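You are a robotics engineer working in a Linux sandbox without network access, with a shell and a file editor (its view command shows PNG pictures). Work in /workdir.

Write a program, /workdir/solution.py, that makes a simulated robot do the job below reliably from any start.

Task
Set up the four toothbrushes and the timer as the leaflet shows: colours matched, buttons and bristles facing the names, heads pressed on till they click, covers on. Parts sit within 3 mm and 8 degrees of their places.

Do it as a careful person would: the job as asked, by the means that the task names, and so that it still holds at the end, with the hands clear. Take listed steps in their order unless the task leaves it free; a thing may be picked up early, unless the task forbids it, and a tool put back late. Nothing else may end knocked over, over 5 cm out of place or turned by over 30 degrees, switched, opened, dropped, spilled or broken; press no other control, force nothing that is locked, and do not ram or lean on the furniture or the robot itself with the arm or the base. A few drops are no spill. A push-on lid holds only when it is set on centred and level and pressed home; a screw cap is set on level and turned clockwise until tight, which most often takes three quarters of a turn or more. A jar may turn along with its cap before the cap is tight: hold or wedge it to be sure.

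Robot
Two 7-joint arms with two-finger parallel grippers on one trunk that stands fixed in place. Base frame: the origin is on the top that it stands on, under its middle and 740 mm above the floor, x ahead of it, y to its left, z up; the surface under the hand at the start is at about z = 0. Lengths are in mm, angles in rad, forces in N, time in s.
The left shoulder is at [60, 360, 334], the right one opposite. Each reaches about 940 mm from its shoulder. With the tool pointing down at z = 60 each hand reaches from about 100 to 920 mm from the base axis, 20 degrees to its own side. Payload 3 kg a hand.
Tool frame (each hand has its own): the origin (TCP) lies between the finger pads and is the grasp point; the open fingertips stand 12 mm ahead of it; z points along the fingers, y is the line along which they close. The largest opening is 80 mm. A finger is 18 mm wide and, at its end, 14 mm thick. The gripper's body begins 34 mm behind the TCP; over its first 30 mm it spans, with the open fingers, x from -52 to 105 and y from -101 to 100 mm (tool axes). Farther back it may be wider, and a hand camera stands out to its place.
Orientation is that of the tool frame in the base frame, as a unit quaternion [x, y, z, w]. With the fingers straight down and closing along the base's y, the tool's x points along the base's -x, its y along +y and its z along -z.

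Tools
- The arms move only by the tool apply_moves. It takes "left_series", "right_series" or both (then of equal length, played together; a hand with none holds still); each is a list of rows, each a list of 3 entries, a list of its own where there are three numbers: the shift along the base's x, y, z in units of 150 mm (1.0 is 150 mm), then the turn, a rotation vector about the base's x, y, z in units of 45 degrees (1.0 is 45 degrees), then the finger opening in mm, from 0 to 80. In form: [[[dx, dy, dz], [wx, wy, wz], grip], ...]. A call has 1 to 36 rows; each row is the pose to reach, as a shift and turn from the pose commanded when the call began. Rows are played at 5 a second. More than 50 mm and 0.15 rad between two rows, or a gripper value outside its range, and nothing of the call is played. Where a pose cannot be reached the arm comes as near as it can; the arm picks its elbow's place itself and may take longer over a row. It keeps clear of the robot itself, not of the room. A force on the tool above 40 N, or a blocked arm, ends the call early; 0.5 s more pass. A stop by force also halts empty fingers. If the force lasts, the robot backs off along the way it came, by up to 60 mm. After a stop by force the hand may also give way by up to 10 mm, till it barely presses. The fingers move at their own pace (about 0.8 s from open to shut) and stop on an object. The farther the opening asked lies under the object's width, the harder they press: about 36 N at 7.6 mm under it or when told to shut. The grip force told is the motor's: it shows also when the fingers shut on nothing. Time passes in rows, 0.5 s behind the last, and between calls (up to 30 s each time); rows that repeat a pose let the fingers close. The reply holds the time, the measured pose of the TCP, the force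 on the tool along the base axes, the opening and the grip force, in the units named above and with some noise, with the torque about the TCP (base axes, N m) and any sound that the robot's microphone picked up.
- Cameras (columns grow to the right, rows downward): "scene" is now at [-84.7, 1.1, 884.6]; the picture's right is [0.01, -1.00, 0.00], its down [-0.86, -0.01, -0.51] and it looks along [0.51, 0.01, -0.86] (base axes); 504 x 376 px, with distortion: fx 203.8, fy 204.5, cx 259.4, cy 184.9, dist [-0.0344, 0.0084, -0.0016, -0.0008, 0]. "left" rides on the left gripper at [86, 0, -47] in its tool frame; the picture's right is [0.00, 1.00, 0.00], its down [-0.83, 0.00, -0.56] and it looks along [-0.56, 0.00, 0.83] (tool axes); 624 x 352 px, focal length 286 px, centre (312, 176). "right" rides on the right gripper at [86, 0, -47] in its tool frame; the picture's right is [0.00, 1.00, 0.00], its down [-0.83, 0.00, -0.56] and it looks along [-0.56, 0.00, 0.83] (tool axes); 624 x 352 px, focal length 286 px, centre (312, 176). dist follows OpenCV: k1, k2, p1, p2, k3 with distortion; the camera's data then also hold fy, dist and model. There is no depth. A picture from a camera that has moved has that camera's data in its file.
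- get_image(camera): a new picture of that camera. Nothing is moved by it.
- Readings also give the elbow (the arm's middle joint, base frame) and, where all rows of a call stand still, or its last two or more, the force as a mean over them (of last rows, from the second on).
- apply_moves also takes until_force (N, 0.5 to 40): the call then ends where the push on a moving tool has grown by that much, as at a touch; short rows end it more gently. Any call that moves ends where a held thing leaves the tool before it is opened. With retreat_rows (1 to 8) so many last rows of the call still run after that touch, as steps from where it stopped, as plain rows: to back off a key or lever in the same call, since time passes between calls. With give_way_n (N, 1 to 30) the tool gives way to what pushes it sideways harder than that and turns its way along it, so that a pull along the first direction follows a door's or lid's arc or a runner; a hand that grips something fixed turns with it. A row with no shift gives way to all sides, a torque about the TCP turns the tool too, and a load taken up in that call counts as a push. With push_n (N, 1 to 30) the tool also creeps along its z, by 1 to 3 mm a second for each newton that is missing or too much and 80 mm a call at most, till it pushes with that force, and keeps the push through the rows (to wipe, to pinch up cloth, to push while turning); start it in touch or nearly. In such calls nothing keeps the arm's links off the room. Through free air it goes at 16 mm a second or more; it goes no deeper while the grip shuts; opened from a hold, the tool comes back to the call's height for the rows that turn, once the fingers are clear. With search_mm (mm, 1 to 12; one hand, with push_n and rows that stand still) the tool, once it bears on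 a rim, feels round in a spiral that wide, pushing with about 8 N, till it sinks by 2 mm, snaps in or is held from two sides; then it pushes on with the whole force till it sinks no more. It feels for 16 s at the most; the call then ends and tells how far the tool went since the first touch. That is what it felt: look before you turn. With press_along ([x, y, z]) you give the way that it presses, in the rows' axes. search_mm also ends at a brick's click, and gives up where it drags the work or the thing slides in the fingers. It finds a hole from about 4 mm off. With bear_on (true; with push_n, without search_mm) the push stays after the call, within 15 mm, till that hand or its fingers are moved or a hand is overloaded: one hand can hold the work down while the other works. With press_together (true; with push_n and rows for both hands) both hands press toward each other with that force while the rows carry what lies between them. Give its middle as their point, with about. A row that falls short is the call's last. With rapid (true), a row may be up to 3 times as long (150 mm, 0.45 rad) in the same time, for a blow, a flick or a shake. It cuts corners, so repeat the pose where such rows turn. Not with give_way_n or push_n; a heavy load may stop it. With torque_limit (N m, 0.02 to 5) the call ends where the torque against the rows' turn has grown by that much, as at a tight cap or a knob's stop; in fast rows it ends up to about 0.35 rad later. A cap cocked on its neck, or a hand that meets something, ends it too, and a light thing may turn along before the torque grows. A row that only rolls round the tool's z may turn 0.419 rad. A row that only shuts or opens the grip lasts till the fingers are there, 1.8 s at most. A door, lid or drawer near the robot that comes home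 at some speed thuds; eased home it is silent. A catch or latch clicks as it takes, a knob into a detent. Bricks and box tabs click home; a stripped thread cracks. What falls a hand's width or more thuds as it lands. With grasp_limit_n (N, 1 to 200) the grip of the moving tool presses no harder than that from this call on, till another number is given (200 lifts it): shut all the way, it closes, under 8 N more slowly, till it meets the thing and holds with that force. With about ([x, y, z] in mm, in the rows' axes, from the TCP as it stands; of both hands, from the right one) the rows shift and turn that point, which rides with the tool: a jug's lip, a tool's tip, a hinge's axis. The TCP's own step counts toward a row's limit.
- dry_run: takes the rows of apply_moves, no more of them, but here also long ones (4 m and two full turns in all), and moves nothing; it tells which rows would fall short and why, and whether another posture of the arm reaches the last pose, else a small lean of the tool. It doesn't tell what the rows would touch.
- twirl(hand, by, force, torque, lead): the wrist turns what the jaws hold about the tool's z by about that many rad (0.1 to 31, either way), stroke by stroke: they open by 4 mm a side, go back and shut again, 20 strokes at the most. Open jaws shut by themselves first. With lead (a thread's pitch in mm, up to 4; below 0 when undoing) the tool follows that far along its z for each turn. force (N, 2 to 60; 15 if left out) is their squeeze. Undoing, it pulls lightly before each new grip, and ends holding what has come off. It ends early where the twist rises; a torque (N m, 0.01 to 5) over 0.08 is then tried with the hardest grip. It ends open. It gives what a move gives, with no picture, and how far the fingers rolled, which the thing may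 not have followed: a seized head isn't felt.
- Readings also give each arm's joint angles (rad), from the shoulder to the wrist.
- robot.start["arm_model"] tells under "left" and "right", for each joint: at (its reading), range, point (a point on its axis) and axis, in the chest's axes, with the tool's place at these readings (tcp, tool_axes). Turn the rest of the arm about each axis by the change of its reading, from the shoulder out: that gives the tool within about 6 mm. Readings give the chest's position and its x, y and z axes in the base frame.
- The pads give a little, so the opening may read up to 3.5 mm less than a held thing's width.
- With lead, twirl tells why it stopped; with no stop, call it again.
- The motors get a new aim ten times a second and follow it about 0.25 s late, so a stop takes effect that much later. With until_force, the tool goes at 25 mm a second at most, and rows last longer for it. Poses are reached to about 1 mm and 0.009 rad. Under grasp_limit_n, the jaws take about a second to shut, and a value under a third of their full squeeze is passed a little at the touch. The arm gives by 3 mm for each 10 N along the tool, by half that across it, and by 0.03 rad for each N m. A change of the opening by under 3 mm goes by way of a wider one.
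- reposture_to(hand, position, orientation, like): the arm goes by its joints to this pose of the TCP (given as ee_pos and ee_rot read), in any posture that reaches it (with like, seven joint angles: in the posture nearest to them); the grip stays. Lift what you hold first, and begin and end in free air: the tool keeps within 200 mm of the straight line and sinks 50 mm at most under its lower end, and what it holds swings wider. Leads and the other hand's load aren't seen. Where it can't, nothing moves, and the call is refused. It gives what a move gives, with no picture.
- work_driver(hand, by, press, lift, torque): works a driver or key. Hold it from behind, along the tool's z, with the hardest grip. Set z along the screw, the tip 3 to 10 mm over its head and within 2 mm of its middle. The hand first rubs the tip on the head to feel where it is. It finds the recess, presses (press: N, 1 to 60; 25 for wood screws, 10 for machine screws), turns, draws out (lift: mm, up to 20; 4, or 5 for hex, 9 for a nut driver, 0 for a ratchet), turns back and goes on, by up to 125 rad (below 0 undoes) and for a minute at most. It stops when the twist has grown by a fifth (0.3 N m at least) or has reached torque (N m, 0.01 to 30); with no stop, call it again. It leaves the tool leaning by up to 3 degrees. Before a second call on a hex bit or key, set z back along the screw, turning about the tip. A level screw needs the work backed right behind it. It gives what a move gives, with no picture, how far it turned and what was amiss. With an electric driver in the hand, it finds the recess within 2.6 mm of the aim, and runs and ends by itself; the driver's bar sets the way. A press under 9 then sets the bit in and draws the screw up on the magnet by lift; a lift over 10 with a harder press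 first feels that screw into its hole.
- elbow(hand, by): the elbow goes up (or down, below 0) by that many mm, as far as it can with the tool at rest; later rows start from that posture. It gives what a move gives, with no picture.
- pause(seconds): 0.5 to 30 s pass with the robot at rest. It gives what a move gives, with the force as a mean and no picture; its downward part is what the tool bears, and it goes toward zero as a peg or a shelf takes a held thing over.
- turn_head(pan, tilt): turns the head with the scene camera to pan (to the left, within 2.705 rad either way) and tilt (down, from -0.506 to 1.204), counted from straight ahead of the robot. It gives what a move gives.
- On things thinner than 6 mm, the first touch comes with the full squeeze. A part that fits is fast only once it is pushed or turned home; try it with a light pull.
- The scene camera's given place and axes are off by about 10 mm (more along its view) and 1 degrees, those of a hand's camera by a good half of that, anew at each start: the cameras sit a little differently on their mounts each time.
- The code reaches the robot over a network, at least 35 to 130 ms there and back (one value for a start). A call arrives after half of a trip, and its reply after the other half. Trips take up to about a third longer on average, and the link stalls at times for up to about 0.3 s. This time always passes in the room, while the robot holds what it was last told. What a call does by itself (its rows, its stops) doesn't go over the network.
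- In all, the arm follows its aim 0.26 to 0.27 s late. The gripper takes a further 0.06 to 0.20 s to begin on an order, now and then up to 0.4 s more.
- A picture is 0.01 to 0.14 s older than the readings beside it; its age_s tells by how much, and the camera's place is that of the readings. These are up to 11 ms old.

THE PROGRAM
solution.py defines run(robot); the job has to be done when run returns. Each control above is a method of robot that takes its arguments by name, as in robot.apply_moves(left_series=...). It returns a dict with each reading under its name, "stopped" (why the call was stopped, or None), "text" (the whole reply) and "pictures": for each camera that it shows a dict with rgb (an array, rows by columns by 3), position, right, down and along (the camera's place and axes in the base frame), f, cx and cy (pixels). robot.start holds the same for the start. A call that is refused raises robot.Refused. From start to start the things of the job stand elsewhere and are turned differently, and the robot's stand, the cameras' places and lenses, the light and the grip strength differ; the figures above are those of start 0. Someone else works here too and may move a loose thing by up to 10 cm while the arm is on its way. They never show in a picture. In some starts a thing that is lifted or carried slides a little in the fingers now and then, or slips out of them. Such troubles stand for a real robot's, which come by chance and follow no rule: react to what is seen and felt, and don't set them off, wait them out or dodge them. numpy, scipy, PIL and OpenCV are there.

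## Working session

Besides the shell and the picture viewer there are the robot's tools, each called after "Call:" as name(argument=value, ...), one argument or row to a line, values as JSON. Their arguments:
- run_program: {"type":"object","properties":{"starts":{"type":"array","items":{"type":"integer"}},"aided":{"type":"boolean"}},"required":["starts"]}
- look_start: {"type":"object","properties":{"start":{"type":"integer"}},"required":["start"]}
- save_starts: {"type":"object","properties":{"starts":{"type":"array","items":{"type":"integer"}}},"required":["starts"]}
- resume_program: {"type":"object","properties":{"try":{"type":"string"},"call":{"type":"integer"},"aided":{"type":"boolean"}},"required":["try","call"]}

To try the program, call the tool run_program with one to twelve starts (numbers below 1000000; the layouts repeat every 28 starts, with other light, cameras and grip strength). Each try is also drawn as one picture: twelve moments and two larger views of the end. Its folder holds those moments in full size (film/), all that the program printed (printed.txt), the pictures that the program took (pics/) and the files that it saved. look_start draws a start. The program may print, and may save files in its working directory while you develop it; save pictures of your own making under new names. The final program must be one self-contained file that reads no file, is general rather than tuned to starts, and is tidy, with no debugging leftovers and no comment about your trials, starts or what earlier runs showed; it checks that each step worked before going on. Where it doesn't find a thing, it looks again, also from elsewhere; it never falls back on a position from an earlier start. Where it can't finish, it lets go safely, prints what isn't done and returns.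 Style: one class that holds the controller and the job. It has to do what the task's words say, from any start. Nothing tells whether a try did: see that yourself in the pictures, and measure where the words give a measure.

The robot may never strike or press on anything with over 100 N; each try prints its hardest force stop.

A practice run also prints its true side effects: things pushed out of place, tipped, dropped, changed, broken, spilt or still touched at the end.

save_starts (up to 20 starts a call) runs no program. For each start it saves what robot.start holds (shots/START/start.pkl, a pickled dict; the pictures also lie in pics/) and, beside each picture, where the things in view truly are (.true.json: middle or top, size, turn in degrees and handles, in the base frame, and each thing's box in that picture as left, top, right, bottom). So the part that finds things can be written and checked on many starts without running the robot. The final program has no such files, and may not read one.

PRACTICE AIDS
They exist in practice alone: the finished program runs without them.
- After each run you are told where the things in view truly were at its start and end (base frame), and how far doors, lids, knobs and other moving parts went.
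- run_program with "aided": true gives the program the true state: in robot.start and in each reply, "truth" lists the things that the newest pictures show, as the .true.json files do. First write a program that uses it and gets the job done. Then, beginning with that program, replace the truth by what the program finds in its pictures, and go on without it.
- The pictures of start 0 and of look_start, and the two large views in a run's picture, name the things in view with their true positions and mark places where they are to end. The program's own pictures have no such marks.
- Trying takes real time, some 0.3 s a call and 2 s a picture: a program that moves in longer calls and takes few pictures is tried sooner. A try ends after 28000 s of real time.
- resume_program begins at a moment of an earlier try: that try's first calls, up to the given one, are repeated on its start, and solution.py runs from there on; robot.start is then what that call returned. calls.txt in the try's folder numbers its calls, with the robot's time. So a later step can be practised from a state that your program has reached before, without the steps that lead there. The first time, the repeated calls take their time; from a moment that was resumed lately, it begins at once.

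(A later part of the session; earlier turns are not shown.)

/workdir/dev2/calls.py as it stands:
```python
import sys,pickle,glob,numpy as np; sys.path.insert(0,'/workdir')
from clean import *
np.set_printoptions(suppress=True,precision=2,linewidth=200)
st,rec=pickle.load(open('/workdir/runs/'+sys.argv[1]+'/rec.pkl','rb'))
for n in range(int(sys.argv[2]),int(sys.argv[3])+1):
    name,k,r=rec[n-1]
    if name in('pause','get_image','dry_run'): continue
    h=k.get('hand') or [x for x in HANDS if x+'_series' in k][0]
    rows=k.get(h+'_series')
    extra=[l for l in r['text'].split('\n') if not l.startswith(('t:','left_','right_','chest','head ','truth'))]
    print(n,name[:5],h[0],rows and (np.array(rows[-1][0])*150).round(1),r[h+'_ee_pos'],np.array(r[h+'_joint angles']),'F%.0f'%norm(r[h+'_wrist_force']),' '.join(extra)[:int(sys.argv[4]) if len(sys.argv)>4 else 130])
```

Call:
run_program(
  starts=[6087,6017,6070,6085,6040,6076,6069,6098,6025,6013],
  aided=false,
)

```text
start 6087: the program ran to its end; ended at 1097 s after 891 calls; force stops 0; side effects: none; picture: runs/034_start6087/film.png
truly, at the start (base frame, mm): stone toothbrush stand middle [255.0, 134.0, 15.0], turned 180.0 degrees; blue toothbrush handle middle [412.0, 307.0, 78.0], turned -87.0 degrees; blue marker ring middle [319.0, 358.0, 14.0], turned -87.0 degrees; bristle cover middle [215.0, -72.0, 15.0], turned -130.0 degrees; pink toothbrush handle middle [406.0, 419.0, 78.0], turned -87.0 degrees; bristle cover middle [217.0, -347.0, 15.0], turned -25.0 degrees; green toothbrush handle middle [415.0, 252.0, 78.0], turned -87.0 degrees; green marker ring middle [316.0, 414.0, 14.0], turned -87.0 degrees; bristle cover middle [401.0, -256.0, 19.0], turned -46.0 degrees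; orange toothbrush handle middle [409.0, 363.0, 78.0], turned -87.0 degrees; orange marker ring middle [322.0, 302.0, 14.0], turned -87.0 degrees; bristle cover middle [223.0, -207.0, 15.0], turned -40.0 degrees; sand timer middle [274.0, -184.0, 51.0], turned 114.0 degrees; brush head middle [355.0, -201.0, 44.0], turned -90.0 degrees; brush head middle [355.0, -257.0, 44.0], turned -90.0 degrees; brush head middle [355.0, -313.0, 44.0], turned -90.0 degrees
truly, at the end (base frame, mm): stone toothbrush stand middle [255.0, 134.0, 15.0], turned 180.0 degrees; blue toothbrush handle middle [367.0, 124.0, 82.0], turned 179.0 degrees; blue marker ring middle [367.0, 125.0, 130.0], turned -120.0 degrees; bristle cover middle [311.0, 127.0, 201.0], turned 180.0 degrees; pink toothbrush handle middle [311.0, 124.0, 82.0], turned 180.0 degrees; pink marker ring middle [311.0, 124.0, 130.0], turned -91.0 degrees; bristle cover middle [144.0, 128.0, 201.0], turned -1.0 degrees; green toothbrush handle middle [199.0, 125.0, 82.0], turned 179.0 degrees; green marker ring middle [199.0, 125.0, 130.0], turned 165.0 degrees; bristle cover middle [367.0, 127.0, 201.0], turned 0.0 degrees; orange toothbrush handle middle [144.0, 125.0, 82.0], turned 178.0 degrees; orange marker ring middle [144.0, 125.0, 130.0], turned -150.0 degrees; bristle cover middle [198.0, 128.0, 201.0], turned 180.0 degrees; sand timer middle [256.0, 125.0, 55.0], turned -52.0 degrees; brush head middle [367.0, 126.0, 174.0], turned 180.0 degrees; brush head middle [311.0, 126.0, 174.0], turned 180.0 degrees
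real 1856

start 6017: the program ran to its end; ended at 1155 s after 921 calls; force stops 0; side effects: none; picture: runs/034_start6017/film.png
truly, at the start (base frame, mm): stone toothbrush stand middle [318.0, 11.0, 15.0], turned 166.0 degrees; blue toothbrush handle middle [400.0, 207.0, 78.0], turned -90.0 degrees; bristle cover middle [291.0, -551.0, 15.0], turned 23.0 degrees; pink toothbrush handle middle [400.0, 319.0, 78.0], turned -90.0 degrees; bristle cover middle [433.0, -456.0, 19.0], turned 54.0 degrees; green toothbrush handle middle [400.0, 151.0, 78.0], turned -90.0 degrees; bristle cover middle [420.0, -284.0, 19.0], turned 159.0 degrees; orange toothbrush handle middle [400.0, 263.0, 78.0], turned -90.0 degrees; bristle cover middle [504.0, -353.0, 15.0], turned -52.0 degrees; sand timer middle [229.0, -221.0, 47.0], turned -129.0 degrees; brush head middle [355.0, -301.0, 44.0], turned -90.0 degrees; brush head middle [355.0, -357.0, 44.0], turned -90.0 degrees; brush head middle [355.0, -413.0, 44.0], turned -90.0 degrees; brush head middle [355.0, -469.0, 44.0], turned -90.0 degrees; baby oil bottle flip lid middle [675.0, 495.0, 147.0], turned to -0.0 degrees (shut 0.0, open 150.0); face cream jar lid middle [685.0, 415.0, 42.0], turned -100.0 degrees
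truly, at the end (base frame, mm): stone toothbrush stand middle [318.0, 11.0, 15.0], turned 166.0 degrees; blue toothbrush handle middle [424.0, -27.0, 82.0], turned 166.0 degrees; blue marker ring middle [424.0, -27.0, 130.0], turned 61.0 degrees; bristle cover middle [370.0, -10.0, 201.0], turned -14.0 degrees; pink toothbrush handle middle [370.0, -13.0, 82.0], turned 166.0 degrees; pink marker ring middle [369.0, -13.0, 130.0], turned -120.0 degrees; bristle cover middle [208.0, 31.0, 201.0], turned 166.0 degrees; green toothbrush handle middle [261.0, 14.0, 82.0], turned 166.0 degrees; green marker ring middle [261.0, 15.0, 130.0], turned -104.0 degrees; bristle cover middle [262.0, 18.0, 201.0], turned 166.0 degrees; orange toothbrush handle middle [207.0, 29.0, 82.0], turned 167.0 degrees; orange marker ring middle [207.0, 28.0, 130.0], turned -119.0 degrees; bristle cover middle [424.0, -23.0, 201.0], turned -14.0 degrees; sand timer middle [315.0, 2.0, 55.0], turned -113.0 degrees; brush head middle [424.0, -25.0, 174.0], turned 166.0 degrees; brush head middle [261.0, 16.0, 174.0], turned 166.0 degrees
truly, parts that move: baby oil bottle flip lid turns from 0 (shut) to 150 (open) degrees: -0 at the start, -0 to -0 on the way, -0 at the end
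Trouble: the fingers did not close well on the cover
real 1724

start 6070: the program ran to its end; ended at 1088 s after 943 calls; force stops 0; side effects: none; picture: runs/034_start6070/film.png
truly, at the start (base frame, mm): stone toothbrush stand middle [206.0, 121.0, 15.0], turned -170.0 degrees; blue toothbrush handle middle [350.0, 307.0, 78.0], turned -90.0 degrees; bristle cover middle [364.0, -189.0, 19.0], turned 131.0 degrees; pink toothbrush handle middle [350.0, 419.0, 78.0], turned -90.0 degrees; bristle cover middle [272.0, -147.0, 15.0], turned 48.0 degrees; green toothbrush handle middle [350.0, 251.0, 78.0], turned -90.0 degrees; bristle cover middle [442.0, -304.0, 15.0], turned 39.0 degrees; orange toothbrush handle middle [350.0, 363.0, 78.0], turned -90.0 degrees; bristle cover middle [389.0, -321.0, 19.0], turned -99.0 degrees; sand timer middle [259.0, -465.0, 47.0], turned 131.0 degrees; brush head middle [305.0, -201.0, 44.0], turned -90.0 degrees; brush head middle [305.0, -257.0, 44.0], turned -90.0 degrees; brush head middle [305.0, -313.0, 44.0], turned -90.0 degrees; brush head middle [305.0, -369.0, 44.0], turned -90.0 degrees; toothbrush leaflet middle [536.0, -22.0, 133.0], turned -91.0 degrees; handle tray middle [305.0, 335.0, 10.0], turned -90.0 degrees
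truly, at the end (base frame, mm): stone toothbrush stand middle [206.0, 121.0, 15.0], turned -170.0 degrees; blue toothbrush handle middle [318.0, 131.0, 82.0], turned -168.0 degrees; blue marker ring middle [318.0, 132.0, 130.0], turned 161.0 degrees; bristle cover middle [262.0, 125.0, 201.0], turned -170.0 degrees; pink toothbrush handle middle [263.0, 121.0, 82.0], turned -169.0 degrees; pink marker ring middle [263.0, 121.0, 130.0], turned -84.0 degrees; bristle cover middle [98.0, 94.0, 201.0], turned 10.0 degrees; green toothbrush handle middle [153.0, 102.0, 82.0], turned -170.0 degrees; green marker ring middle [153.0, 102.0, 130.0], turned 160.0 degrees; bristle cover middle [318.0, 134.0, 201.0], turned 10.0 degrees; orange toothbrush handle middle [97.0, 91.0, 82.0], turned -169.0 degrees; orange marker ring middle [97.0, 92.0, 130.0], turned -124.0 degrees; bristle cover middle [152.0, 105.0, 201.0], turned 10.0 degrees; sand timer middle [207.0, 111.0, 55.0], turned 126.0 degrees; brush head middle [318.0, 133.0, 174.0], turned -169.0 degrees; brush head middle [262.0, 123.0, 174.0], turned -170.0 degrees
truly, parts that move: baby oil bottle flip lid turns from 0 (shut) to 150 (open) degrees: -0 at the start, -0 to -0 on the way, -0 at the end
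real 1740

start 6085: the program ran to its end; ended at 1109 s after 921 calls; force stops 0; side effects: none; picture: runs/034_start6085/film.png
truly, at the start (base frame, mm): stone toothbrush stand middle [215.0, -96.0, 15.0], turned -158.0 degrees; blue toothbrush handle middle [404.0, 209.0, 78.0], turned -88.0 degrees; blue marker ring middle [311.0, 261.0, 14.0], turned -88.0 degrees; bristle cover middle [399.0, -456.0, 19.0], turned 113.0 degrees; pink toothbrush handle middle [399.0, 321.0, 78.0], turned -88.0 degrees; pink marker ring middle [316.0, 149.0, 14.0], turned -88.0 degrees; bristle cover middle [410.0, -159.0, 15.0], turned -105.0 degrees; green toothbrush handle middle [406.0, 153.0, 78.0], turned -88.0 degrees; green marker ring middle [309.0, 317.0, 14.0], turned -88.0 degrees; bristle cover middle [351.0, -590.0, 15.0], turned 120.0 degrees; orange toothbrush handle middle [401.0, 265.0, 78.0], turned -88.0 degrees; orange marker ring middle [314.0, 205.0, 14.0], turned -88.0 degrees; bristle cover middle [412.0, -303.0, 19.0], turned -136.0 degrees; sand timer middle [217.0, -226.0, 47.0], turned 97.0 degrees; brush head middle [355.0, -301.0, 44.0], turned -90.0 degrees; brush head middle [355.0, -357.0, 44.0], turned -90.0 degrees
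truly, at the end (base frame, mm): stone toothbrush stand middle [215.0, -96.0, 15.0], turned -158.0 degrees; blue toothbrush handle middle [323.0, -64.0, 82.0], turned -158.0 degrees; blue marker ring middle [323.0, -64.0, 130.0], turned 67.0 degrees; bristle cover middle [269.0, -81.0, 201.0], turned -158.0 degrees; pink toothbrush handle middle [270.0, -84.0, 82.0], turned -158.0 degrees; pink marker ring middle [271.0, -85.0, 130.0], turned -99.0 degrees; bristle cover middle [114.0, -143.0, 201.0], turned 21.0 degrees; green toothbrush handle middle [166.0, -125.0, 82.0], turned -158.0 degrees; green marker ring middle [166.0, -125.0, 130.0], turned -39.0 degrees; bristle cover middle [322.0, -61.0, 201.0], turned -159.0 degrees; orange toothbrush handle middle [115.0, -146.0, 82.0], turned -160.0 degrees; orange marker ring middle [115.0, -146.0, 130.0], turned -23.0 degrees; bristle cover middle [165.0, -123.0, 201.0], turned 22.0 degrees; sand timer middle [219.0, -106.0, 55.0], turned 89.0 degrees; brush head middle [269.0, -82.0, 174.0], turned -159.0 degrees; brush head middle [166.0, -124.0, 174.0], turned -158.0 degrees
real 1803

start 6040: the program ran to its end; ended at 1163 s after 926 calls; force stops 0; side effects: none; picture: runs/034_start6040/film.png
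truly, at the start (base frame, mm): stone toothbrush stand middle [236.0, -69.0, 15.0], turned 134.0 degrees; blue toothbrush handle middle [410.0, 206.0, 78.0], turned -91.0 degrees; bristle cover middle [438.0, -51.0, 15.0], turned -31.0 degrees; pink toothbrush handle middle [413.0, 318.0, 78.0], turned -91.0 degrees; bristle cover middle [438.0, -567.0, 15.0], turned 178.0 degrees; green toothbrush handle middle [409.0, 150.0, 78.0], turned -91.0 degrees; bristle cover middle [434.0, -283.0, 19.0], turned -111.0 degrees; orange toothbrush handle middle [412.0, 262.0, 78.0], turned -91.0 degrees; bristle cover middle [212.0, -289.0, 15.0], turned 121.0 degrees; sand timer middle [503.0, -360.0, 47.0], turned -62.0 degrees; brush head middle [355.0, -301.0, 44.0], turned -90.0 degrees; brush head middle [355.0, -357.0, 44.0], turned -90.0 degrees; brush head middle [355.0, -413.0, 44.0], turned -90.0 degrees; brush head middle [355.0, -469.0, 44.0], turned -90.0 degrees; toothbrush leaflet middle [603.0, -22.0, 133.0], turned -87.0 degrees; cotton bud box middle [685.0, -515.0, 20.0], turned -96.0 degrees
truly, at the end (base frame, mm): stone toothbrush stand middle [236.0, -69.0, 15.0], turned 134.0 degrees; blue toothbrush handle middle [307.0, -156.0, 82.0], turned 134.0 degrees; blue marker ring middle [308.0, -156.0, 130.0], turned 58.0 degrees; bristle cover middle [270.0, -114.0, 201.0], turned -46.0 degrees; pink toothbrush handle middle [268.0, -116.0, 82.0], turned 134.0 degrees; pink marker ring middle [267.0, -116.0, 130.0], turned -135.0 degrees; bristle cover middle [310.0, -153.0, 201.0], turned -46.0 degrees; green toothbrush handle middle [189.0, -35.0, 82.0], turned 134.0 degrees; green marker ring middle [189.0, -36.0, 130.0], turned 164.0 degrees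; bristle cover middle [152.0, 7.0, 201.0], turned -46.0 degrees; orange toothbrush handle middle [150.0, 4.0, 82.0], turned 135.0 degrees; orange marker ring middle [150.0, 5.0, 130.0], turned -135.0 degrees; bristle cover middle [193.0, -33.0, 201.0], turned 134.0 degrees; sand timer middle [228.0, -75.0, 55.0], turned -2.0 degrees; brush head middle [309.0, -155.0, 174.0], turned 134.0 degrees; brush head middle [151.0, 6.0, 174.0], turned 134.0 degrees
truly, parts that move: baby oil bottle flip lid turns from 0 (shut) to 150 (open) degrees: -0 at the start, -0 to -0 on the way, -0 at the end
real 1919

start 6076: the program ran to its end; ended at 1313 s after 1105 calls; force stops 0; side effects: none; picture: runs/034_start6076/film.png
truly, at the start (base frame, mm): stone toothbrush stand middle [284.0, 88.0, 15.0], turned 13.0 degrees; blue toothbrush handle middle [407.0, 322.0, 78.0], turned -89.0 degrees; blue marker ring middle [316.0, 376.0, 14.0], turned -89.0 degrees; bristle cover middle [431.0, -126.0, 15.0], turned -151.0 degrees; pink toothbrush handle middle [405.0, 434.0, 78.0], turned -89.0 degrees; bristle cover middle [404.0, -329.0, 19.0], turned 18.0 degrees; green toothbrush handle middle [407.0, 266.0, 78.0], turned -89.0 degrees; bristle cover middle [449.0, -31.0, 15.0], turned 69.0 degrees; orange toothbrush handle middle [406.0, 378.0, 78.0], turned -89.0 degrees; bristle cover middle [286.0, -434.0, 15.0], turned 68.0 degrees; sand timer middle [435.0, -210.0, 51.0], turned -92.0 degrees; brush head middle [355.0, -201.0, 44.0], turned -90.0 degrees; brush head middle [355.0, -257.0, 44.0], turned -90.0 degrees; brush head middle [355.0, -313.0, 44.0], turned -90.0 degrees; brush head middle [355.0, -369.0, 44.0], turned -90.0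 degrees; toothbrush leaflet middle [583.0, -7.0, 133.0], turned -89.0 degrees
truly, at the end (base frame, mm): stone toothbrush stand middle [284.0, 88.0, 15.0], turned 13.0 degrees; blue toothbrush handle middle [173.0, 72.0, 82.0], turned 13.0 degrees; blue marker ring middle [173.0, 72.0, 130.0], turned 179.0 degrees; bristle cover middle [174.0, 69.0, 201.0], turned -167.0 degrees; pink toothbrush handle middle [227.0, 85.0, 82.0], turned 14.0 degrees; pink marker ring middle [227.0, 85.0, 130.0], turned -92.0 degrees; bristle cover middle [229.0, 82.0, 201.0], turned 13.0 degrees; green toothbrush handle middle [336.0, 111.0, 82.0], turned 13.0 degrees; green marker ring middle [336.0, 111.0, 130.0], turned -167.0 degrees; bristle cover middle [338.0, 108.0, 201.0], turned -166.0 degrees; orange toothbrush handle middle [390.0, 123.0, 82.0], turned 13.0 degrees; orange marker ring middle [390.0, 123.0, 130.0], turned -107.0 degrees; bristle cover middle [391.0, 120.0, 201.0], turned 13.0 degrees; sand timer middle [281.0, 98.0, 55.0], turned -49.0 degrees; brush head middle [173.0, 70.0, 174.0], turned 13.0 degrees; brush head middle [228.0, 83.0, 174.0], turned 13.0 degrees
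Trouble: the handle does not go in
Trouble: the hand did not get to its place
real 1997

start 6069: the program ran to its end; ended at 1070 s after 872 calls; force stops 0; side effects: none; picture: runs/034_start6069/film.png
truly, at the start (base frame, mm): stone toothbrush stand middle [345.0, 84.0, 15.0], turned -99.0 degrees; blue toothbrush handle middle [392.0, 361.0, 78.0], turned -89.0 degrees; bristle cover middle [512.0, -228.0, 15.0], turned 117.0 degrees; pink toothbrush handle middle [390.0, 473.0, 78.0], turned -89.0 degrees; bristle cover middle [244.0, 153.0, 15.0], turned 155.0 degrees; green toothbrush handle middle [393.0, 305.0, 78.0], turned -89.0 degrees; bristle cover middle [387.0, -292.0, 19.0], turned 134.0 degrees; orange toothbrush handle middle [391.0, 417.0, 78.0], turned -89.0 degrees; bristle cover middle [447.0, -384.0, 15.0], turned 21.0 degrees; sand timer middle [200.0, -188.0, 47.0], turned -44.0 degrees; brush head middle [360.0, -147.0, 44.0], turned -94.0 degrees; brush head middle [356.0, -202.0, 44.0], turned -94.0 degrees; brush head middle [353.0, -258.0, 44.0], turned -94.0 degrees; brush head middle [349.0, -314.0, 44.0], turned -94.0 degrees; baby oil bottle flip lid middle [675.0, 645.0, 147.0], turned to -0.0 degrees (shut 0.0, open 150.0); toothbrush leaflet middle [612.0, 64.0, 133.0], turned -90.0 degrees
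truly, at the end (base frame, mm): stone toothbrush stand middle [345.0, 84.0, 15.0], turned -99.0 degrees; blue toothbrush handle middle [374.0, 193.0, 82.0], turned -100.0 degrees; blue marker ring middle [374.0, 193.0, 130.0], turned -114.0 degrees; bristle cover middle [342.0, 28.0, 201.0], turned 81.0 degrees; pink toothbrush handle middle [364.0, 138.0, 82.0], turned -100.0 degrees; pink marker ring middle [364.0, 138.0, 130.0], turned -99.0 degrees; bristle cover middle [334.0, -27.0, 201.0], turned -99.0 degrees; green toothbrush handle middle [347.0, 27.0, 82.0], turned -99.0 degrees; green marker ring middle [346.0, 28.0, 130.0], turned 171.0 degrees; bristle cover middle [362.0, 139.0, 201.0], turned -99.0 degrees; orange toothbrush handle middle [337.0, -29.0, 82.0], turned -100.0 degrees; orange marker ring middle [337.0, -29.0, 130.0], turned -100.0 degrees; bristle cover middle [371.0, 194.0, 201.0], turned 80.0 degrees; sand timer middle [356.0, 83.0, 55.0], turned -9.0 degrees; brush head middle [372.0, 193.0, 174.0], turned -99.0 degrees; brush head middle [362.0, 138.0, 174.0], turned -99.0 degrees
truly, parts that move: baby oil bottle flip lid turns from 0 (shut) to 150 (open) degrees: -0 at the start, -0 to -0 on the way, -0 at the end
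real 1631

start 6098: the program ran to its end; ended at 1119 s after 881 calls; force stops 0; side effects: none; picture: runs/034_start6098/film.png
truly, at the start (base frame, mm): stone toothbrush stand middle [206.0, 121.0, 15.0], turned -170.0 degrees; blue toothbrush handle middle [350.0, 307.0, 78.0], turned -90.0 degrees; bristle cover middle [364.0, -189.0, 19.0], turned 131.0 degrees; pink toothbrush handle middle [350.0, 419.0, 78.0], turned -90.0 degrees; bristle cover middle [272.0, -147.0, 15.0], turned 48.0 degrees; green toothbrush handle middle [350.0, 251.0, 78.0], turned -90.0 degrees; bristle cover middle [442.0, -304.0, 15.0], turned 39.0 degrees; orange toothbrush handle middle [350.0, 363.0, 78.0], turned -90.0 degrees; bristle cover middle [389.0, -321.0, 19.0], turned -99.0 degrees; sand timer middle [259.0, -465.0, 47.0], turned 131.0 degrees; brush head middle [305.0, -201.0, 44.0], turned -90.0 degrees; brush head middle [305.0, -257.0, 44.0], turned -90.0 degrees; brush head middle [305.0, -313.0, 44.0], turned -90.0 degrees; brush head middle [305.0, -369.0, 44.0], turned -90.0 degrees; toothbrush leaflet middle [536.0, -22.0, 133.0], turned -91.0 degrees; baby oil bottle flip lid middle [625.0, 595.0, 147.0], turned to -0.0 degrees (shut 0.0, open 150.0)
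truly, at the end (base frame, mm): stone toothbrush stand middle [206.0, 121.0, 15.0], turned -170.0 degrees; blue toothbrush handle middle [318.0, 132.0, 82.0], turned -171.0 degrees; blue marker ring middle [318.0, 132.0, 130.0], turned 160.0 degrees; bristle cover middle [262.0, 124.0, 201.0], turned -170.0 degrees; pink toothbrush handle middle [262.0, 121.0, 82.0], turned -170.0 degrees; pink marker ring middle [262.0, 121.0, 130.0], turned -95.0 degrees; bristle cover middle [98.0, 94.0, 201.0], turned 10.0 degrees; green toothbrush handle middle [153.0, 101.0, 82.0], turned -170.0 degrees; green marker ring middle [154.0, 101.0, 130.0], turned 159.0 degrees; bristle cover middle [317.0, 135.0, 201.0], turned 10.0 degrees; orange toothbrush handle middle [98.0, 91.0, 82.0], turned -168.0 degrees; orange marker ring middle [98.0, 91.0, 130.0], turned -120.0 degrees; bristle cover middle [152.0, 105.0, 201.0], turned 11.0 degrees; sand timer middle [208.0, 111.0, 55.0], turned 141.0 degrees; brush head middle [318.0, 134.0, 174.0], turned -170.0 degrees; brush head middle [262.0, 123.0, 174.0], turned -169.0 degrees
truly, parts that move: baby oil bottle flip lid turns from 0 (shut) to 150 (open) degrees: -0 at the start, -0 to -0 on the way, -0 at the end
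real 1699

start 6025: the program ran to its end; ended at 1197 s after 931 calls; force stops 0; side effects: none; picture: runs/034_start6025/film.png
truly, at the start (base frame, mm): stone toothbrush stand middle [232.0, 42.0, 15.0], turned 44.0 degrees; blue toothbrush handle middle [348.0, 323.0, 78.0], turned -88.0 degrees; bristle cover middle [364.0, -445.0, 15.0], turned -128.0 degrees; pink toothbrush handle middle [345.0, 435.0, 78.0], turned -88.0 degrees; bristle cover middle [109.0, -137.0, 15.0], turned -172.0 degrees; green toothbrush handle middle [349.0, 267.0, 78.0], turned -88.0 degrees; bristle cover middle [266.0, -359.0, 19.0], turned -144.0 degrees; orange toothbrush handle middle [346.0, 379.0, 78.0], turned -88.0 degrees; bristle cover middle [181.0, -137.0, 15.0], turned -83.0 degrees; brush head middle [308.0, -200.0, 44.0], turned -90.0 degrees; brush head middle [309.0, -256.0, 44.0], turned -90.0 degrees; brush head middle [309.0, -312.0, 44.0], turned -90.0 degrees; brush head middle [309.0, -368.0, 44.0], turned -90.0 degrees; baby oil bottle flip lid middle [625.0, 595.0, 147.0], turned to -0.0 degrees (shut 0.0, open 150.0); face cream jar lid middle [635.0, 515.0, 42.0], turned -100.0 degrees; cotton bud box middle [635.0, -415.0, 20.0], turned -96.0 degrees
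truly, at the end (base frame, mm): stone toothbrush stand middle [232.0, 42.0, 15.0], turned 44.0 degrees; blue toothbrush handle middle [145.0, -29.0, 82.0], turned 44.0 degrees; blue marker ring middle [144.0, -29.0, 130.0], turned -16.0 degrees; bristle cover middle [187.0, 7.0, 201.0], turned -136.0 degrees; pink toothbrush handle middle [185.0, 10.0, 82.0], turned 45.0 degrees; pink marker ring middle [185.0, 10.0, 130.0], turned -91.0 degrees; bristle cover middle [147.0, -31.0, 201.0], turned -136.0 degrees; green toothbrush handle middle [265.0, 88.0, 82.0], turned 44.0 degrees; green marker ring middle [265.0, 88.0, 130.0], turned -120.0 degrees; bristle cover middle [307.0, 124.0, 201.0], turned -135.0 degrees; orange toothbrush handle middle [305.0, 127.0, 82.0], turned 45.0 degrees; orange marker ring middle [305.0, 127.0, 130.0], turned -150.0 degrees; bristle cover middle [268.0, 86.0, 201.0], turned -136.0 degrees; sand timer middle [225.0, 49.0, 55.0], turned -147.0 degrees; brush head middle [146.0, -30.0, 174.0], turned 44.0 degrees; brush head middle [187.0, 8.0, 174.0], turned 44.0 degrees
truly, parts that move: baby oil bottle flip lid turns from 0 (shut) to 150 (open) degrees: -0 at the start, -0 to -0 on the way, -0 at the end
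real 1968

start 6013: the program ran to its end; ended at 1146 s after 906 calls; force stops 0; side effects: none; picture: runs/034_start6013/film.png
truly, at the start (base frame, mm): stone toothbrush stand middle [345.0, 84.0, 15.0], turned -99.0 degrees; blue toothbrush handle middle [392.0, 361.0, 78.0], turned -89.0 degrees; bristle cover middle [512.0, -228.0, 15.0], turned 117.0 degrees; pink toothbrush handle middle [390.0, 473.0, 78.0], turned -89.0 degrees; bristle cover middle [244.0, 153.0, 15.0], turned 155.0 degrees; green toothbrush handle middle [393.0, 305.0, 78.0], turned -89.0 degrees; bristle cover middle [387.0, -292.0, 19.0], turned 134.0 degrees; orange toothbrush handle middle [391.0, 417.0, 78.0], turned -89.0 degrees; bristle cover middle [447.0, -384.0, 15.0], turned 21.0 degrees; sand timer middle [200.0, -188.0, 47.0], turned -44.0 degrees; brush head middle [360.0, -147.0, 44.0], turned -94.0 degrees; brush head middle [356.0, -202.0, 44.0], turned -94.0 degrees; brush head middle [352.0, -258.0, 44.0], turned -94.0 degrees; brush head middle [349.0, -314.0, 44.0], turned -94.0 degrees; toothbrush leaflet middle [612.0, 64.0, 133.0], turned -90.0 degrees; brush head tray middle [354.0, -230.0, 10.0], turned -94.0 degrees
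truly, at the end (base frame, mm): stone toothbrush stand middle [345.0, 84.0, 15.0], turned -99.0 degrees; blue toothbrush handle middle [374.0, 193.0, 82.0], turned -100.0 degrees; blue marker ring middle [373.0, 193.0, 130.0], turned -144.0 degrees; bristle cover middle [343.0, 28.0, 201.0], turned 81.0 degrees; pink toothbrush handle middle [365.0, 138.0, 82.0], turned -100.0 degrees; pink marker ring middle [365.0, 138.0, 130.0], turned -99.0 degrees; bristle cover middle [335.0, -27.0, 201.0], turned -99.0 degrees; green toothbrush handle middle [347.0, 27.0, 82.0], turned -98.0 degrees; green marker ring middle [346.0, 27.0, 130.0], turned 173.0 degrees; bristle cover middle [362.0, 139.0, 201.0], turned -99.0 degrees; orange toothbrush handle middle [337.0, -28.0, 82.0], turned -100.0 degrees; orange marker ring middle [338.0, -28.0, 130.0], turned -99.0 degrees; bristle cover middle [370.0, 193.0, 201.0], turned 81.0 degrees; sand timer middle [355.0, 82.0, 55.0], turned -8.0 degrees; brush head middle [372.0, 194.0, 174.0], turned -99.0 degrees; brush head middle [363.0, 138.0, 174.0], turned -99.0 degrees
Trouble: a part slipped out of the fingers
real 1713
```

```bash
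cd /workdir; for r in 6017 6076 6013; do echo == $r; for n in $(grep -n '!!' runs/034_start$r/log.txt | cut -d: -f1); do W=165 ./lg 034_start$r $((n>22 && r==6076?n-24:n-4)) $((n+5)); echo ..; done; done | cut -c1-165 | head -90
```

```text
== 6017
STEP cover orange #787 t=962
  plan ('right', 'orange', (4.0), '[0 0 31.0 0 0 0]') cover 0.2s
  #793 p135 refine cover:aqua T sup 0.72 [433.2 -456.2 4.0 0 0 54.6] moved 0.7 
  #796 p136 refine cover:aqua T sup 0.68 [432.9 -456.3 4.0 0 0 53.6] moved 0.3 
!! advance the fingers did not close well on the cover
  #856 p150 refine cover:aqua T sup 0.06 [203.9 34.7 180.6 0 0 -113.5] moved 5.3 
  #856 p150 refine cover:aqua T sup 0.11 [204.0 28.1 194.7 0 0 158.3] moved 1.7 
  #856 p150 refine cover:aqua T sup 0.10 [205.1 27.8 207.7 0 0 158.4] moved 1.6 
  #856 p150 refine cover:aqua T sup 0.56 [379.1 -419.4 4.0 0 0 55.8] moved 1.2 
  #856 p150 refine cover:aqua T sup 0.34 [362.5 -408.5 22.2 84.5 39.8 50.8] moved 5.7 
..
== 6076
  #106 row 16 z [281.5, 98.0, 93.5] F [0.1, -0.2, 0.5] open 24.3
  insert True calls 6 click False err [0.6 0.1 0 0 0 0.1]
  #113 p25 refine timer:purple T sup 0.83 [281.4 97.9 8.0 0 0 43.4] moved 0 
STEP handle blue #113 t=186
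  plan ('left', 'blue', (12.3), '[0 0 119.0 3.9 14.7 -29.8]') handle 1.6s
  #122 p26 refine handle:blue T sup 0.51 [406.4 321.8 4.0 0 0 -89.4] moved 0.2 
  #128 p27 refine handle:blue T sup 0.47 [406.6 321.7 4.0 0 0 -89.5] moved 0.3 
  #146 p29 hold sup 0.11 fit [0.6 2.0 -0.6 1.2 0 0] used 151.3 78.0 open 22.8 
  aim sup 0.84 moved [ 0.1 -0. ] [172.6 72.0 8.0 0 0 13.4]
  #150 p30 hold sup 0.10 fit [-3.3 -2.0 -1.2 -1.0 1.6 0.1] used 158.4 80.6 open 22.8 
  aim sup 0.79 moved [-0.1  0. ] [172.5 72.0 8.0 0 0 13.4]
  #156 row 6 c z [172.4, 70.5, 149.8] F [-0.6, 0.2, 1.0] open 22.8
  #163 row 6 c z [172.5, 72.7, 149.6] F [0, 0.1, 1.9] open 22.8
  #170 row 5 c z [172.3, 71.9, 149.8] F [0.5, 0.3, 0.4] open 22.8
  #177 row 6 c z [171.3, 72.3, 149.7] F [0, 0.6, -0.1] open 22.8
  #184 row 7 c z [170, 71.5, 149.6] F [0.5, 0.6, 1.1] open 22.8
  #191 row 7 c z [170.8, 71.3, 150] F [1.1, -0.3, 1.7] open 22.8
  #198 row 5 c z [172.2, 71.2, 149.7] F [0.2, 0, 0.6] open 22.8
  #205 row 6 c z [174.2, 72.9, 149.7] F [1.0, 0.1, 0.3] open 22.8
  #212 row 6 c z [172.6, 73.5, 149.9] F [-0.5, 1.2, 0.7] open 22.8
  #219 row 6 c z [169.9, 74.5, 150.2] F [0, -0.3, 0.3] open 22.8
  #226 row 6 c z [168.5, 71.4, 150.1] F [0.4, 0.8, -0.2] open 22.8
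  #233 row 6 c z [170, 70.7, 150] F [-0.9, -0.9, 0.6] open 22.8
  #240 row 6 c z [171.7, 70, 149.8] F [-0.7, -1.6, 0.7] open 22.8
!! advance the handle does not go in
STEP handle blue #260 t=350
  plan ('left', 'blue', (7.9), '[-1.2 0.7 122.4 3.9 17.0 -30.5]') handle 0.0s
  #264 p36 hold sup 0.30 fit [-3.7 2.5 0.4 1.2 1.8 -0.2] used 0 0 open 22.8 
  aim sup 0.82 moved [0.1 0. ] [172.6 72.1 8.0 0 0 13.4]
  #268 p37 hold sup 0.08 fit [8.3 0.5 -3.1 0.9 -2.7 0] used 148.0 73.3 open 22.8 
..
  #268 p37 hold sup 0.08 fit [8.3 0.5 -3.1 0.9 -2.7 0] used 148.0 73.3 open 22.8 
  aim sup 0.83 moved [-0.1 -0.1] [172.5 72.0 8.0 0 0 13.4]
  #274 row 17 z [168.9, 72.6, 128.3] F [-0.1, 0.2, 1.2] open 22.8
  insert True calls 6 click False err [-0.7 0.2 -3.2 0.1 -0.1 0.2]
  #281 p39 refine handle:blue T sup 0.43 [173.2 71.5 8.0 0 0 -105.2] moved 0.7 
STEP handle blue #281 t=374
  plan ('right', 'blue', (8.1), '[0 0 113.0 -15.7 27.2 58.6]') handle 1.6s
  #291 p40 refine handle:blue T sup 0.77 [172.8 71.6 8.0 0 0 -105.5] moved 0.4 
  #295 p41 refine handle:blue T sup 0.68 [172.5 71.6 8.0 0 0 -105.1] moved 0.2 
  #313 p43 hold sup 0.44 fit [0.2 0.7 0.7 0.4 0.1 4.0] used 0 4.0 open 24.0 
  aim sup 0.85 moved [ 0.  -0.1] [172.6 71.9 8.0 0 0 13.4]
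  #317 p44 hold sup 0.36 fit [0.4 0.9 0.3 0.5 -0.1 1.7] used 0 1.7 open 24.0 
  aim sup 0.82 moved [0.  0.1] [172.6 72.0 8.0 0 0 13.4]
  #323 row 16 z [173.7, 71.9, 121.4] F [-0.3, -0.8, 0.6] open 24.0
  insert True calls 6 click False err [1.0 -0.9 0 0 -0.3 0.3]
  #330 p46 refine handle:blue T sup 0.69 [172.8 72.0 8.0 0 0 13.2] moved 0.2 
STEP handle pink #330 t=429
  plan ('left', 'pink', (12.3), '[0 0 119.0 21.6 -2.8 163.7]') handle 2.2s
  #340 p47 refine handle:pink T sup 0.44 [405.0 433.4 4.0 0 0 -91.0] moved 0.4 
  #345 p48 refine handle:pink T sup 0.41 [404.9 433.9 4.0 0 0 -91.3] moved 0.5 
  #363 p50 hold sup 0.48 fit [-0.9 -0.9 0.5 -0.4 0.4 1.4] used 1.4 1.5 open 22.8 
  aim sup 0.86 moved [-0.  -0.1] [227.1 84.9 8.0 0 0 13.4]
  #367 p51 hold sup 0.48 fit [0.2 0 0 0 0 0] used 0 0 open 22.8 
  aim sup 0.79 moved [0.  0.3] [227.1 85.2 8.0 0 0 13.4]
!! advance the hand did not get to its place
STEP handle pink #390 t=510
  plan ('left', 'pink', (8.5), '[0.4 0 118.9 20.6 -3.4 162.3]') handle 0.0s
  #394 p57 hold sup 0.48 fit [-0.4 0.1 0 0.1 0.2 -0.1] used 0 0.1 open 22.8 
  aim sup 0.86 moved [-0.  -0.3] [227.1 84.9 8.0 0 0 13.4]
  #400 p58 hold sup 0.47 fit [-0.1 0.1 0 0.1 0.1 -0.3] used 0 0.3 open 22.8 
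..
== 6013
  #207 p40 refine handle:green T sup 0.68 [393.1 304.8 4.0 0 0 -88.2] moved 0.2 
  #211 p41 refine handle:green T sup 0.70 [393.1 304.8 4.0 0 0 -88.0] moved 0 
  #224 row 8 the held thing left the tool; the commanded pose is now the  z [393.5, 306.3, 204.9] F [0.1, -0.5, 1.3] open 0
  #224 slip t axes: [[1.0, 0.0001, 0], [-0.0001, 1.0, 0], [0, 0, 1.0]] | head pan, tilt: [0.187, 1.091] | stopped in row 8 the held thing left the tool; the commande
!! advance a part slipped out of the fingers
  #271 p56 refine handle:green T sup 0.10 [345.9 27.0 9.4 0 0 -113.5] moved 0.1 
  #271 p56 refine handle:green T sup 0.09 [345.4 26.7 14.2 0 0 -114.0] moved 1.1 
  #271 p56 refine handle:green T sup 0.09 [347.1 25.3 23.4 0 0 -114.0] moved 1.7 
  #271 p56 refine handle:green T sup 0.69 [393.0 304.0 4.0 0 0 -88.9] moved 1.1 
  find handle:green True [393.0 304.0 4.0 0 0 -88.9] 0.58
..
```

View /workdir/runs/034_start6076/film.png

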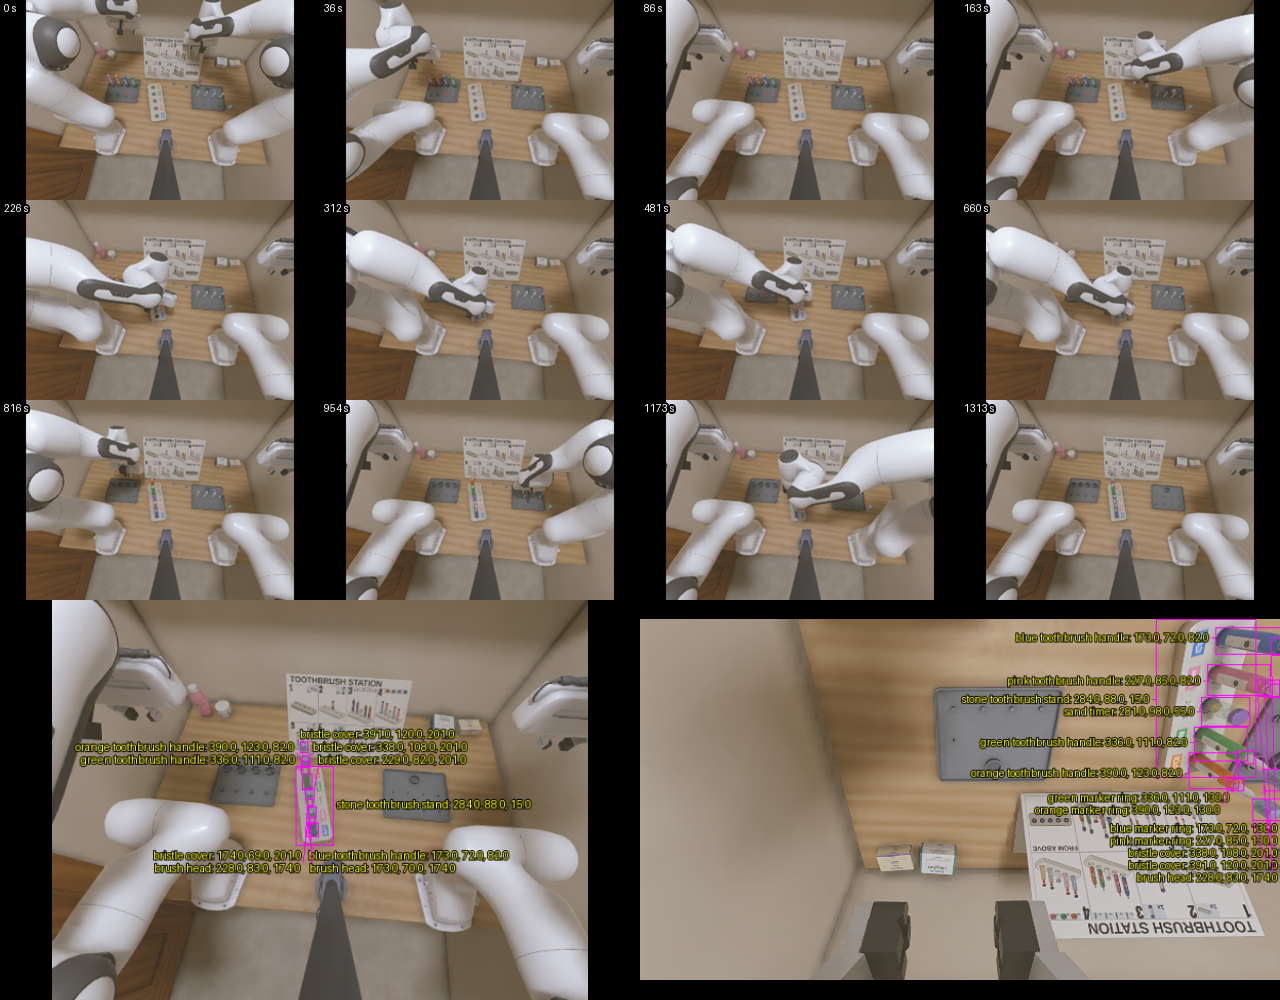

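```bash
cd /workdir && BOX='(172,0,452,230)' python3 dev2/replay.py 034_start6076 1.45 3 28 29 30 36 37 38; python3 dev2/calls.py 034_start6076 262 275 150
```

```text
265 apply l [  0.1   0.  -71.5] [171.5, 73.1, 170.4] [ 1.02 -0.32  0.1   2.86  0.35  0.83  0.54] F0 left joints allow a turn about the tool's z of: [5.236, -1.571]
266 apply l [-0.2 -0.7 -2. ] [171.4, 72.1, 167.8] [ 1.02 -0.31  0.1   2.86  0.35  0.82  0.54] F1 left joints allow a turn about the tool's z of: [5.236, -1.571]
269 apply l [ -1.7   0.7 -10.4] [170.2, 73.1, 157.0] [ 1.02 -0.31  0.14  2.91  0.33  0.71  0.57] F2 left joints allow a turn about the tool's z of: [5.236, -1.571]
270 apply l [-0.5 -0.3  0.5] [170.2, 73.0, 156.8] [ 1.02 -0.31  0.14  2.91  0.33  0.71  0.57] F1 left joints allow a turn about the tool's z of: [5.236, -1.571]
271 apply l [-0.5 -0.2  0.7] [168.9, 72.9, 157.2] [ 1.02 -0.32  0.15  2.91  0.33  0.71  0.59] F1 left joints allow a turn about the tool's z of: [5.236, -1.571]
272 apply l [ 0.8 -0.1  0.3] [170.2, 72.0, 158.0] [ 1.02 -0.31  0.14  2.9   0.33  0.72  0.58] F1 left joints allow a turn about the tool's z of: [5.236, -1.571]
273 apply l [-0.5  0.8 -0.5] [169.8, 73.1, 157.7] [ 1.02 -0.32  0.14  2.91  0.33  0.72  0.57] F1 left joints allow a turn about the tool's z of: [5.236, -1.571]
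274 apply l [ -0.1  -0.3 -32.2] [168.9, 72.6, 128.3] [ 1.03 -0.21  0.15  2.92  0.37  0.6   0.55] F1 left joints allow a turn about the tool's z of: [4.363, -1.571] stopped in row 17 (left hand): the force on the tool changed by as much as was asked; 
275 apply l [0. 0. 0.] [168.9, 72.7, 128.3] [ 1.03 -0.21  0.15  2.92  0.37  0.6   0.55] F1 left joints allow a turn about the tool's z of: [4.363, -1.571]
```

View /tmp/a.png

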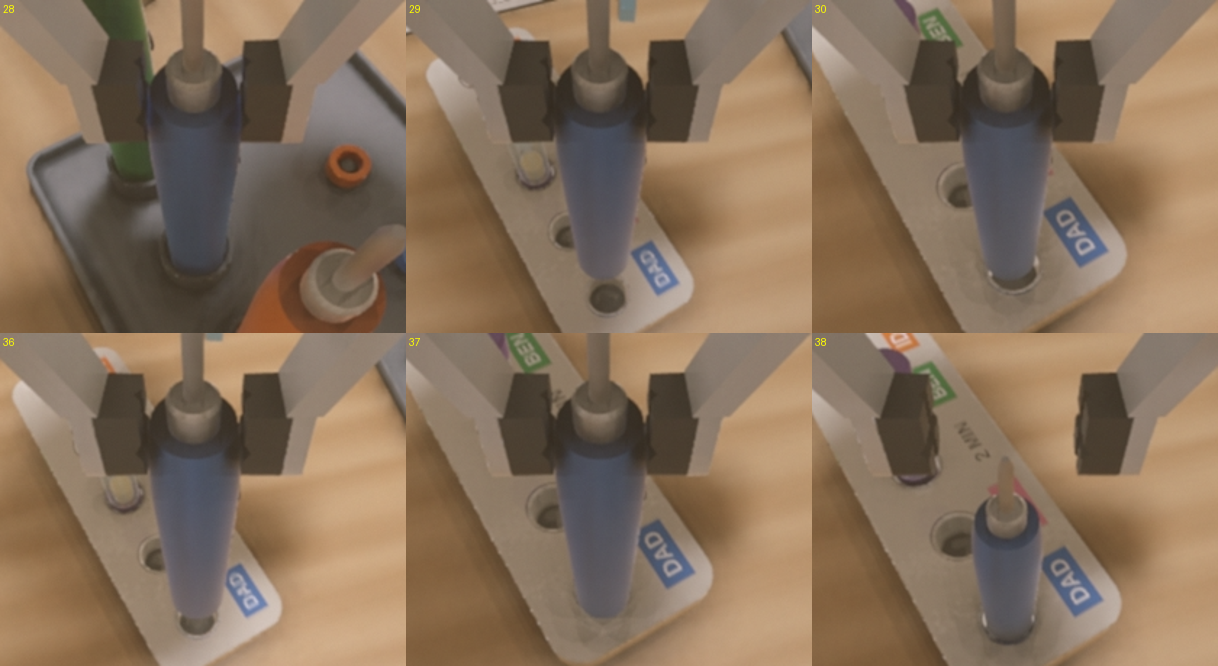

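```bash
cd /workdir && BOX='(172,0,452,260)' python3 dev2/replay.py 034_start6076 1.1 4 26 27 39 40 41 42 43 46;  python3 dev2/calls.py 034_start6076 300 324 110 | cut -c1-110
```

```text
300 apply r [-10.9  11.  -25.6] [172.2, 72.8, 120.5] [0.8  0.13 0.47 2.59 1.18 0.44 0.96] F2 right joints allo
301 apply r [ 0.3 -1.2  0.5] [173.2, 71.8, 120.5] [0.8  0.13 0.47 2.59 1.18 0.44 0.96] F1 right joints allow a
302 apply r [-0.7 -0.2  0.5] [172.1, 71.6, 121.8] [0.81 0.12 0.47 2.6  1.18 0.43 0.96] F1 right joints allow a
303 apply r [ 0.4  0.  -0.8] [172.1, 71.8, 120.3] [0.8  0.13 0.47 2.59 1.18 0.44 0.96] F1 right joints allow a
304 apply r [ 0.4 -0.2  0.7] [172.4, 70.4, 121.5] [0.8  0.12 0.47 2.6  1.18 0.44 0.96] F1 right joints allow a
305 apply r [0. 0. 0.] [172.4, 70.4, 121.4] [0.8  0.12 0.47 2.6  1.18 0.44 0.96] F1 right joints allow a turn 
308 apply r [  0.   0. 110.] [171.7, 71.2, 232.1] [ 0.77 -0.22  0.45  2.62  0.95  0.72  1.27] F1 right joints 
309 repos r None [134.9, 87.4, 236.1] [ 1.02 -0.04  0.25  2.37  0.49  1.06  0.64] F1 
310 repos r None [172.9, 72.4, 231.0] [ 1.31  0.14 -0.    2.12  0.01  1.4   0.03] F1 
314 apply r [  0.3   0.1 -71.6] [173.6, 72.4, 159.5] [ 1.26  0.24 -0.02  2.2   0.21  1.2   0.26] F1 right join
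315 apply r [-0.5  0.1 -0.1] [172.8, 73.3, 159.2] [ 1.26  0.24 -0.02  2.2   0.22  1.2   0.27] F1 right joints 
318 apply r [  0.2  -0.7 -11.9] [172.3, 71.5, 146.5] [ 1.26  0.26 -0.02  2.22  0.23  1.16  0.28] F1 right join
319 apply r [0.8 1.1 0.9] [173.1, 72.3, 147.4] [ 1.26  0.26 -0.02  2.21  0.23  1.17  0.28] F2 right joints all
320 apply r [ 0.   0.3 -0. ] [174.2, 72.5, 147.3] [ 1.26  0.26 -0.02  2.21  0.23  1.17  0.28] F1 right joints 
321 apply r [-1.1  0.1  0.1] [172.4, 73.0, 148.1] [ 1.26  0.26 -0.02  2.21  0.23  1.17  0.28] F1 right joints 
322 apply r [ 0.7 -0.4 -0.7] [172.9, 73.4, 147.3] [ 1.26  0.26 -0.02  2.21  0.23  1.17  0.28] F1 right joints 
323 apply r [  0.2  -0.8 -31.9] [173.7, 71.9, 121.4] [ 1.3   0.31 -0.06  2.22  0.24  1.11  0.26] F1 right join
324 apply r [0. 0. 0.] [174.5, 72.1, 121.6] [ 1.3   0.31 -0.06  2.22  0.24  1.11  0.26] F1 right joints allow 
```

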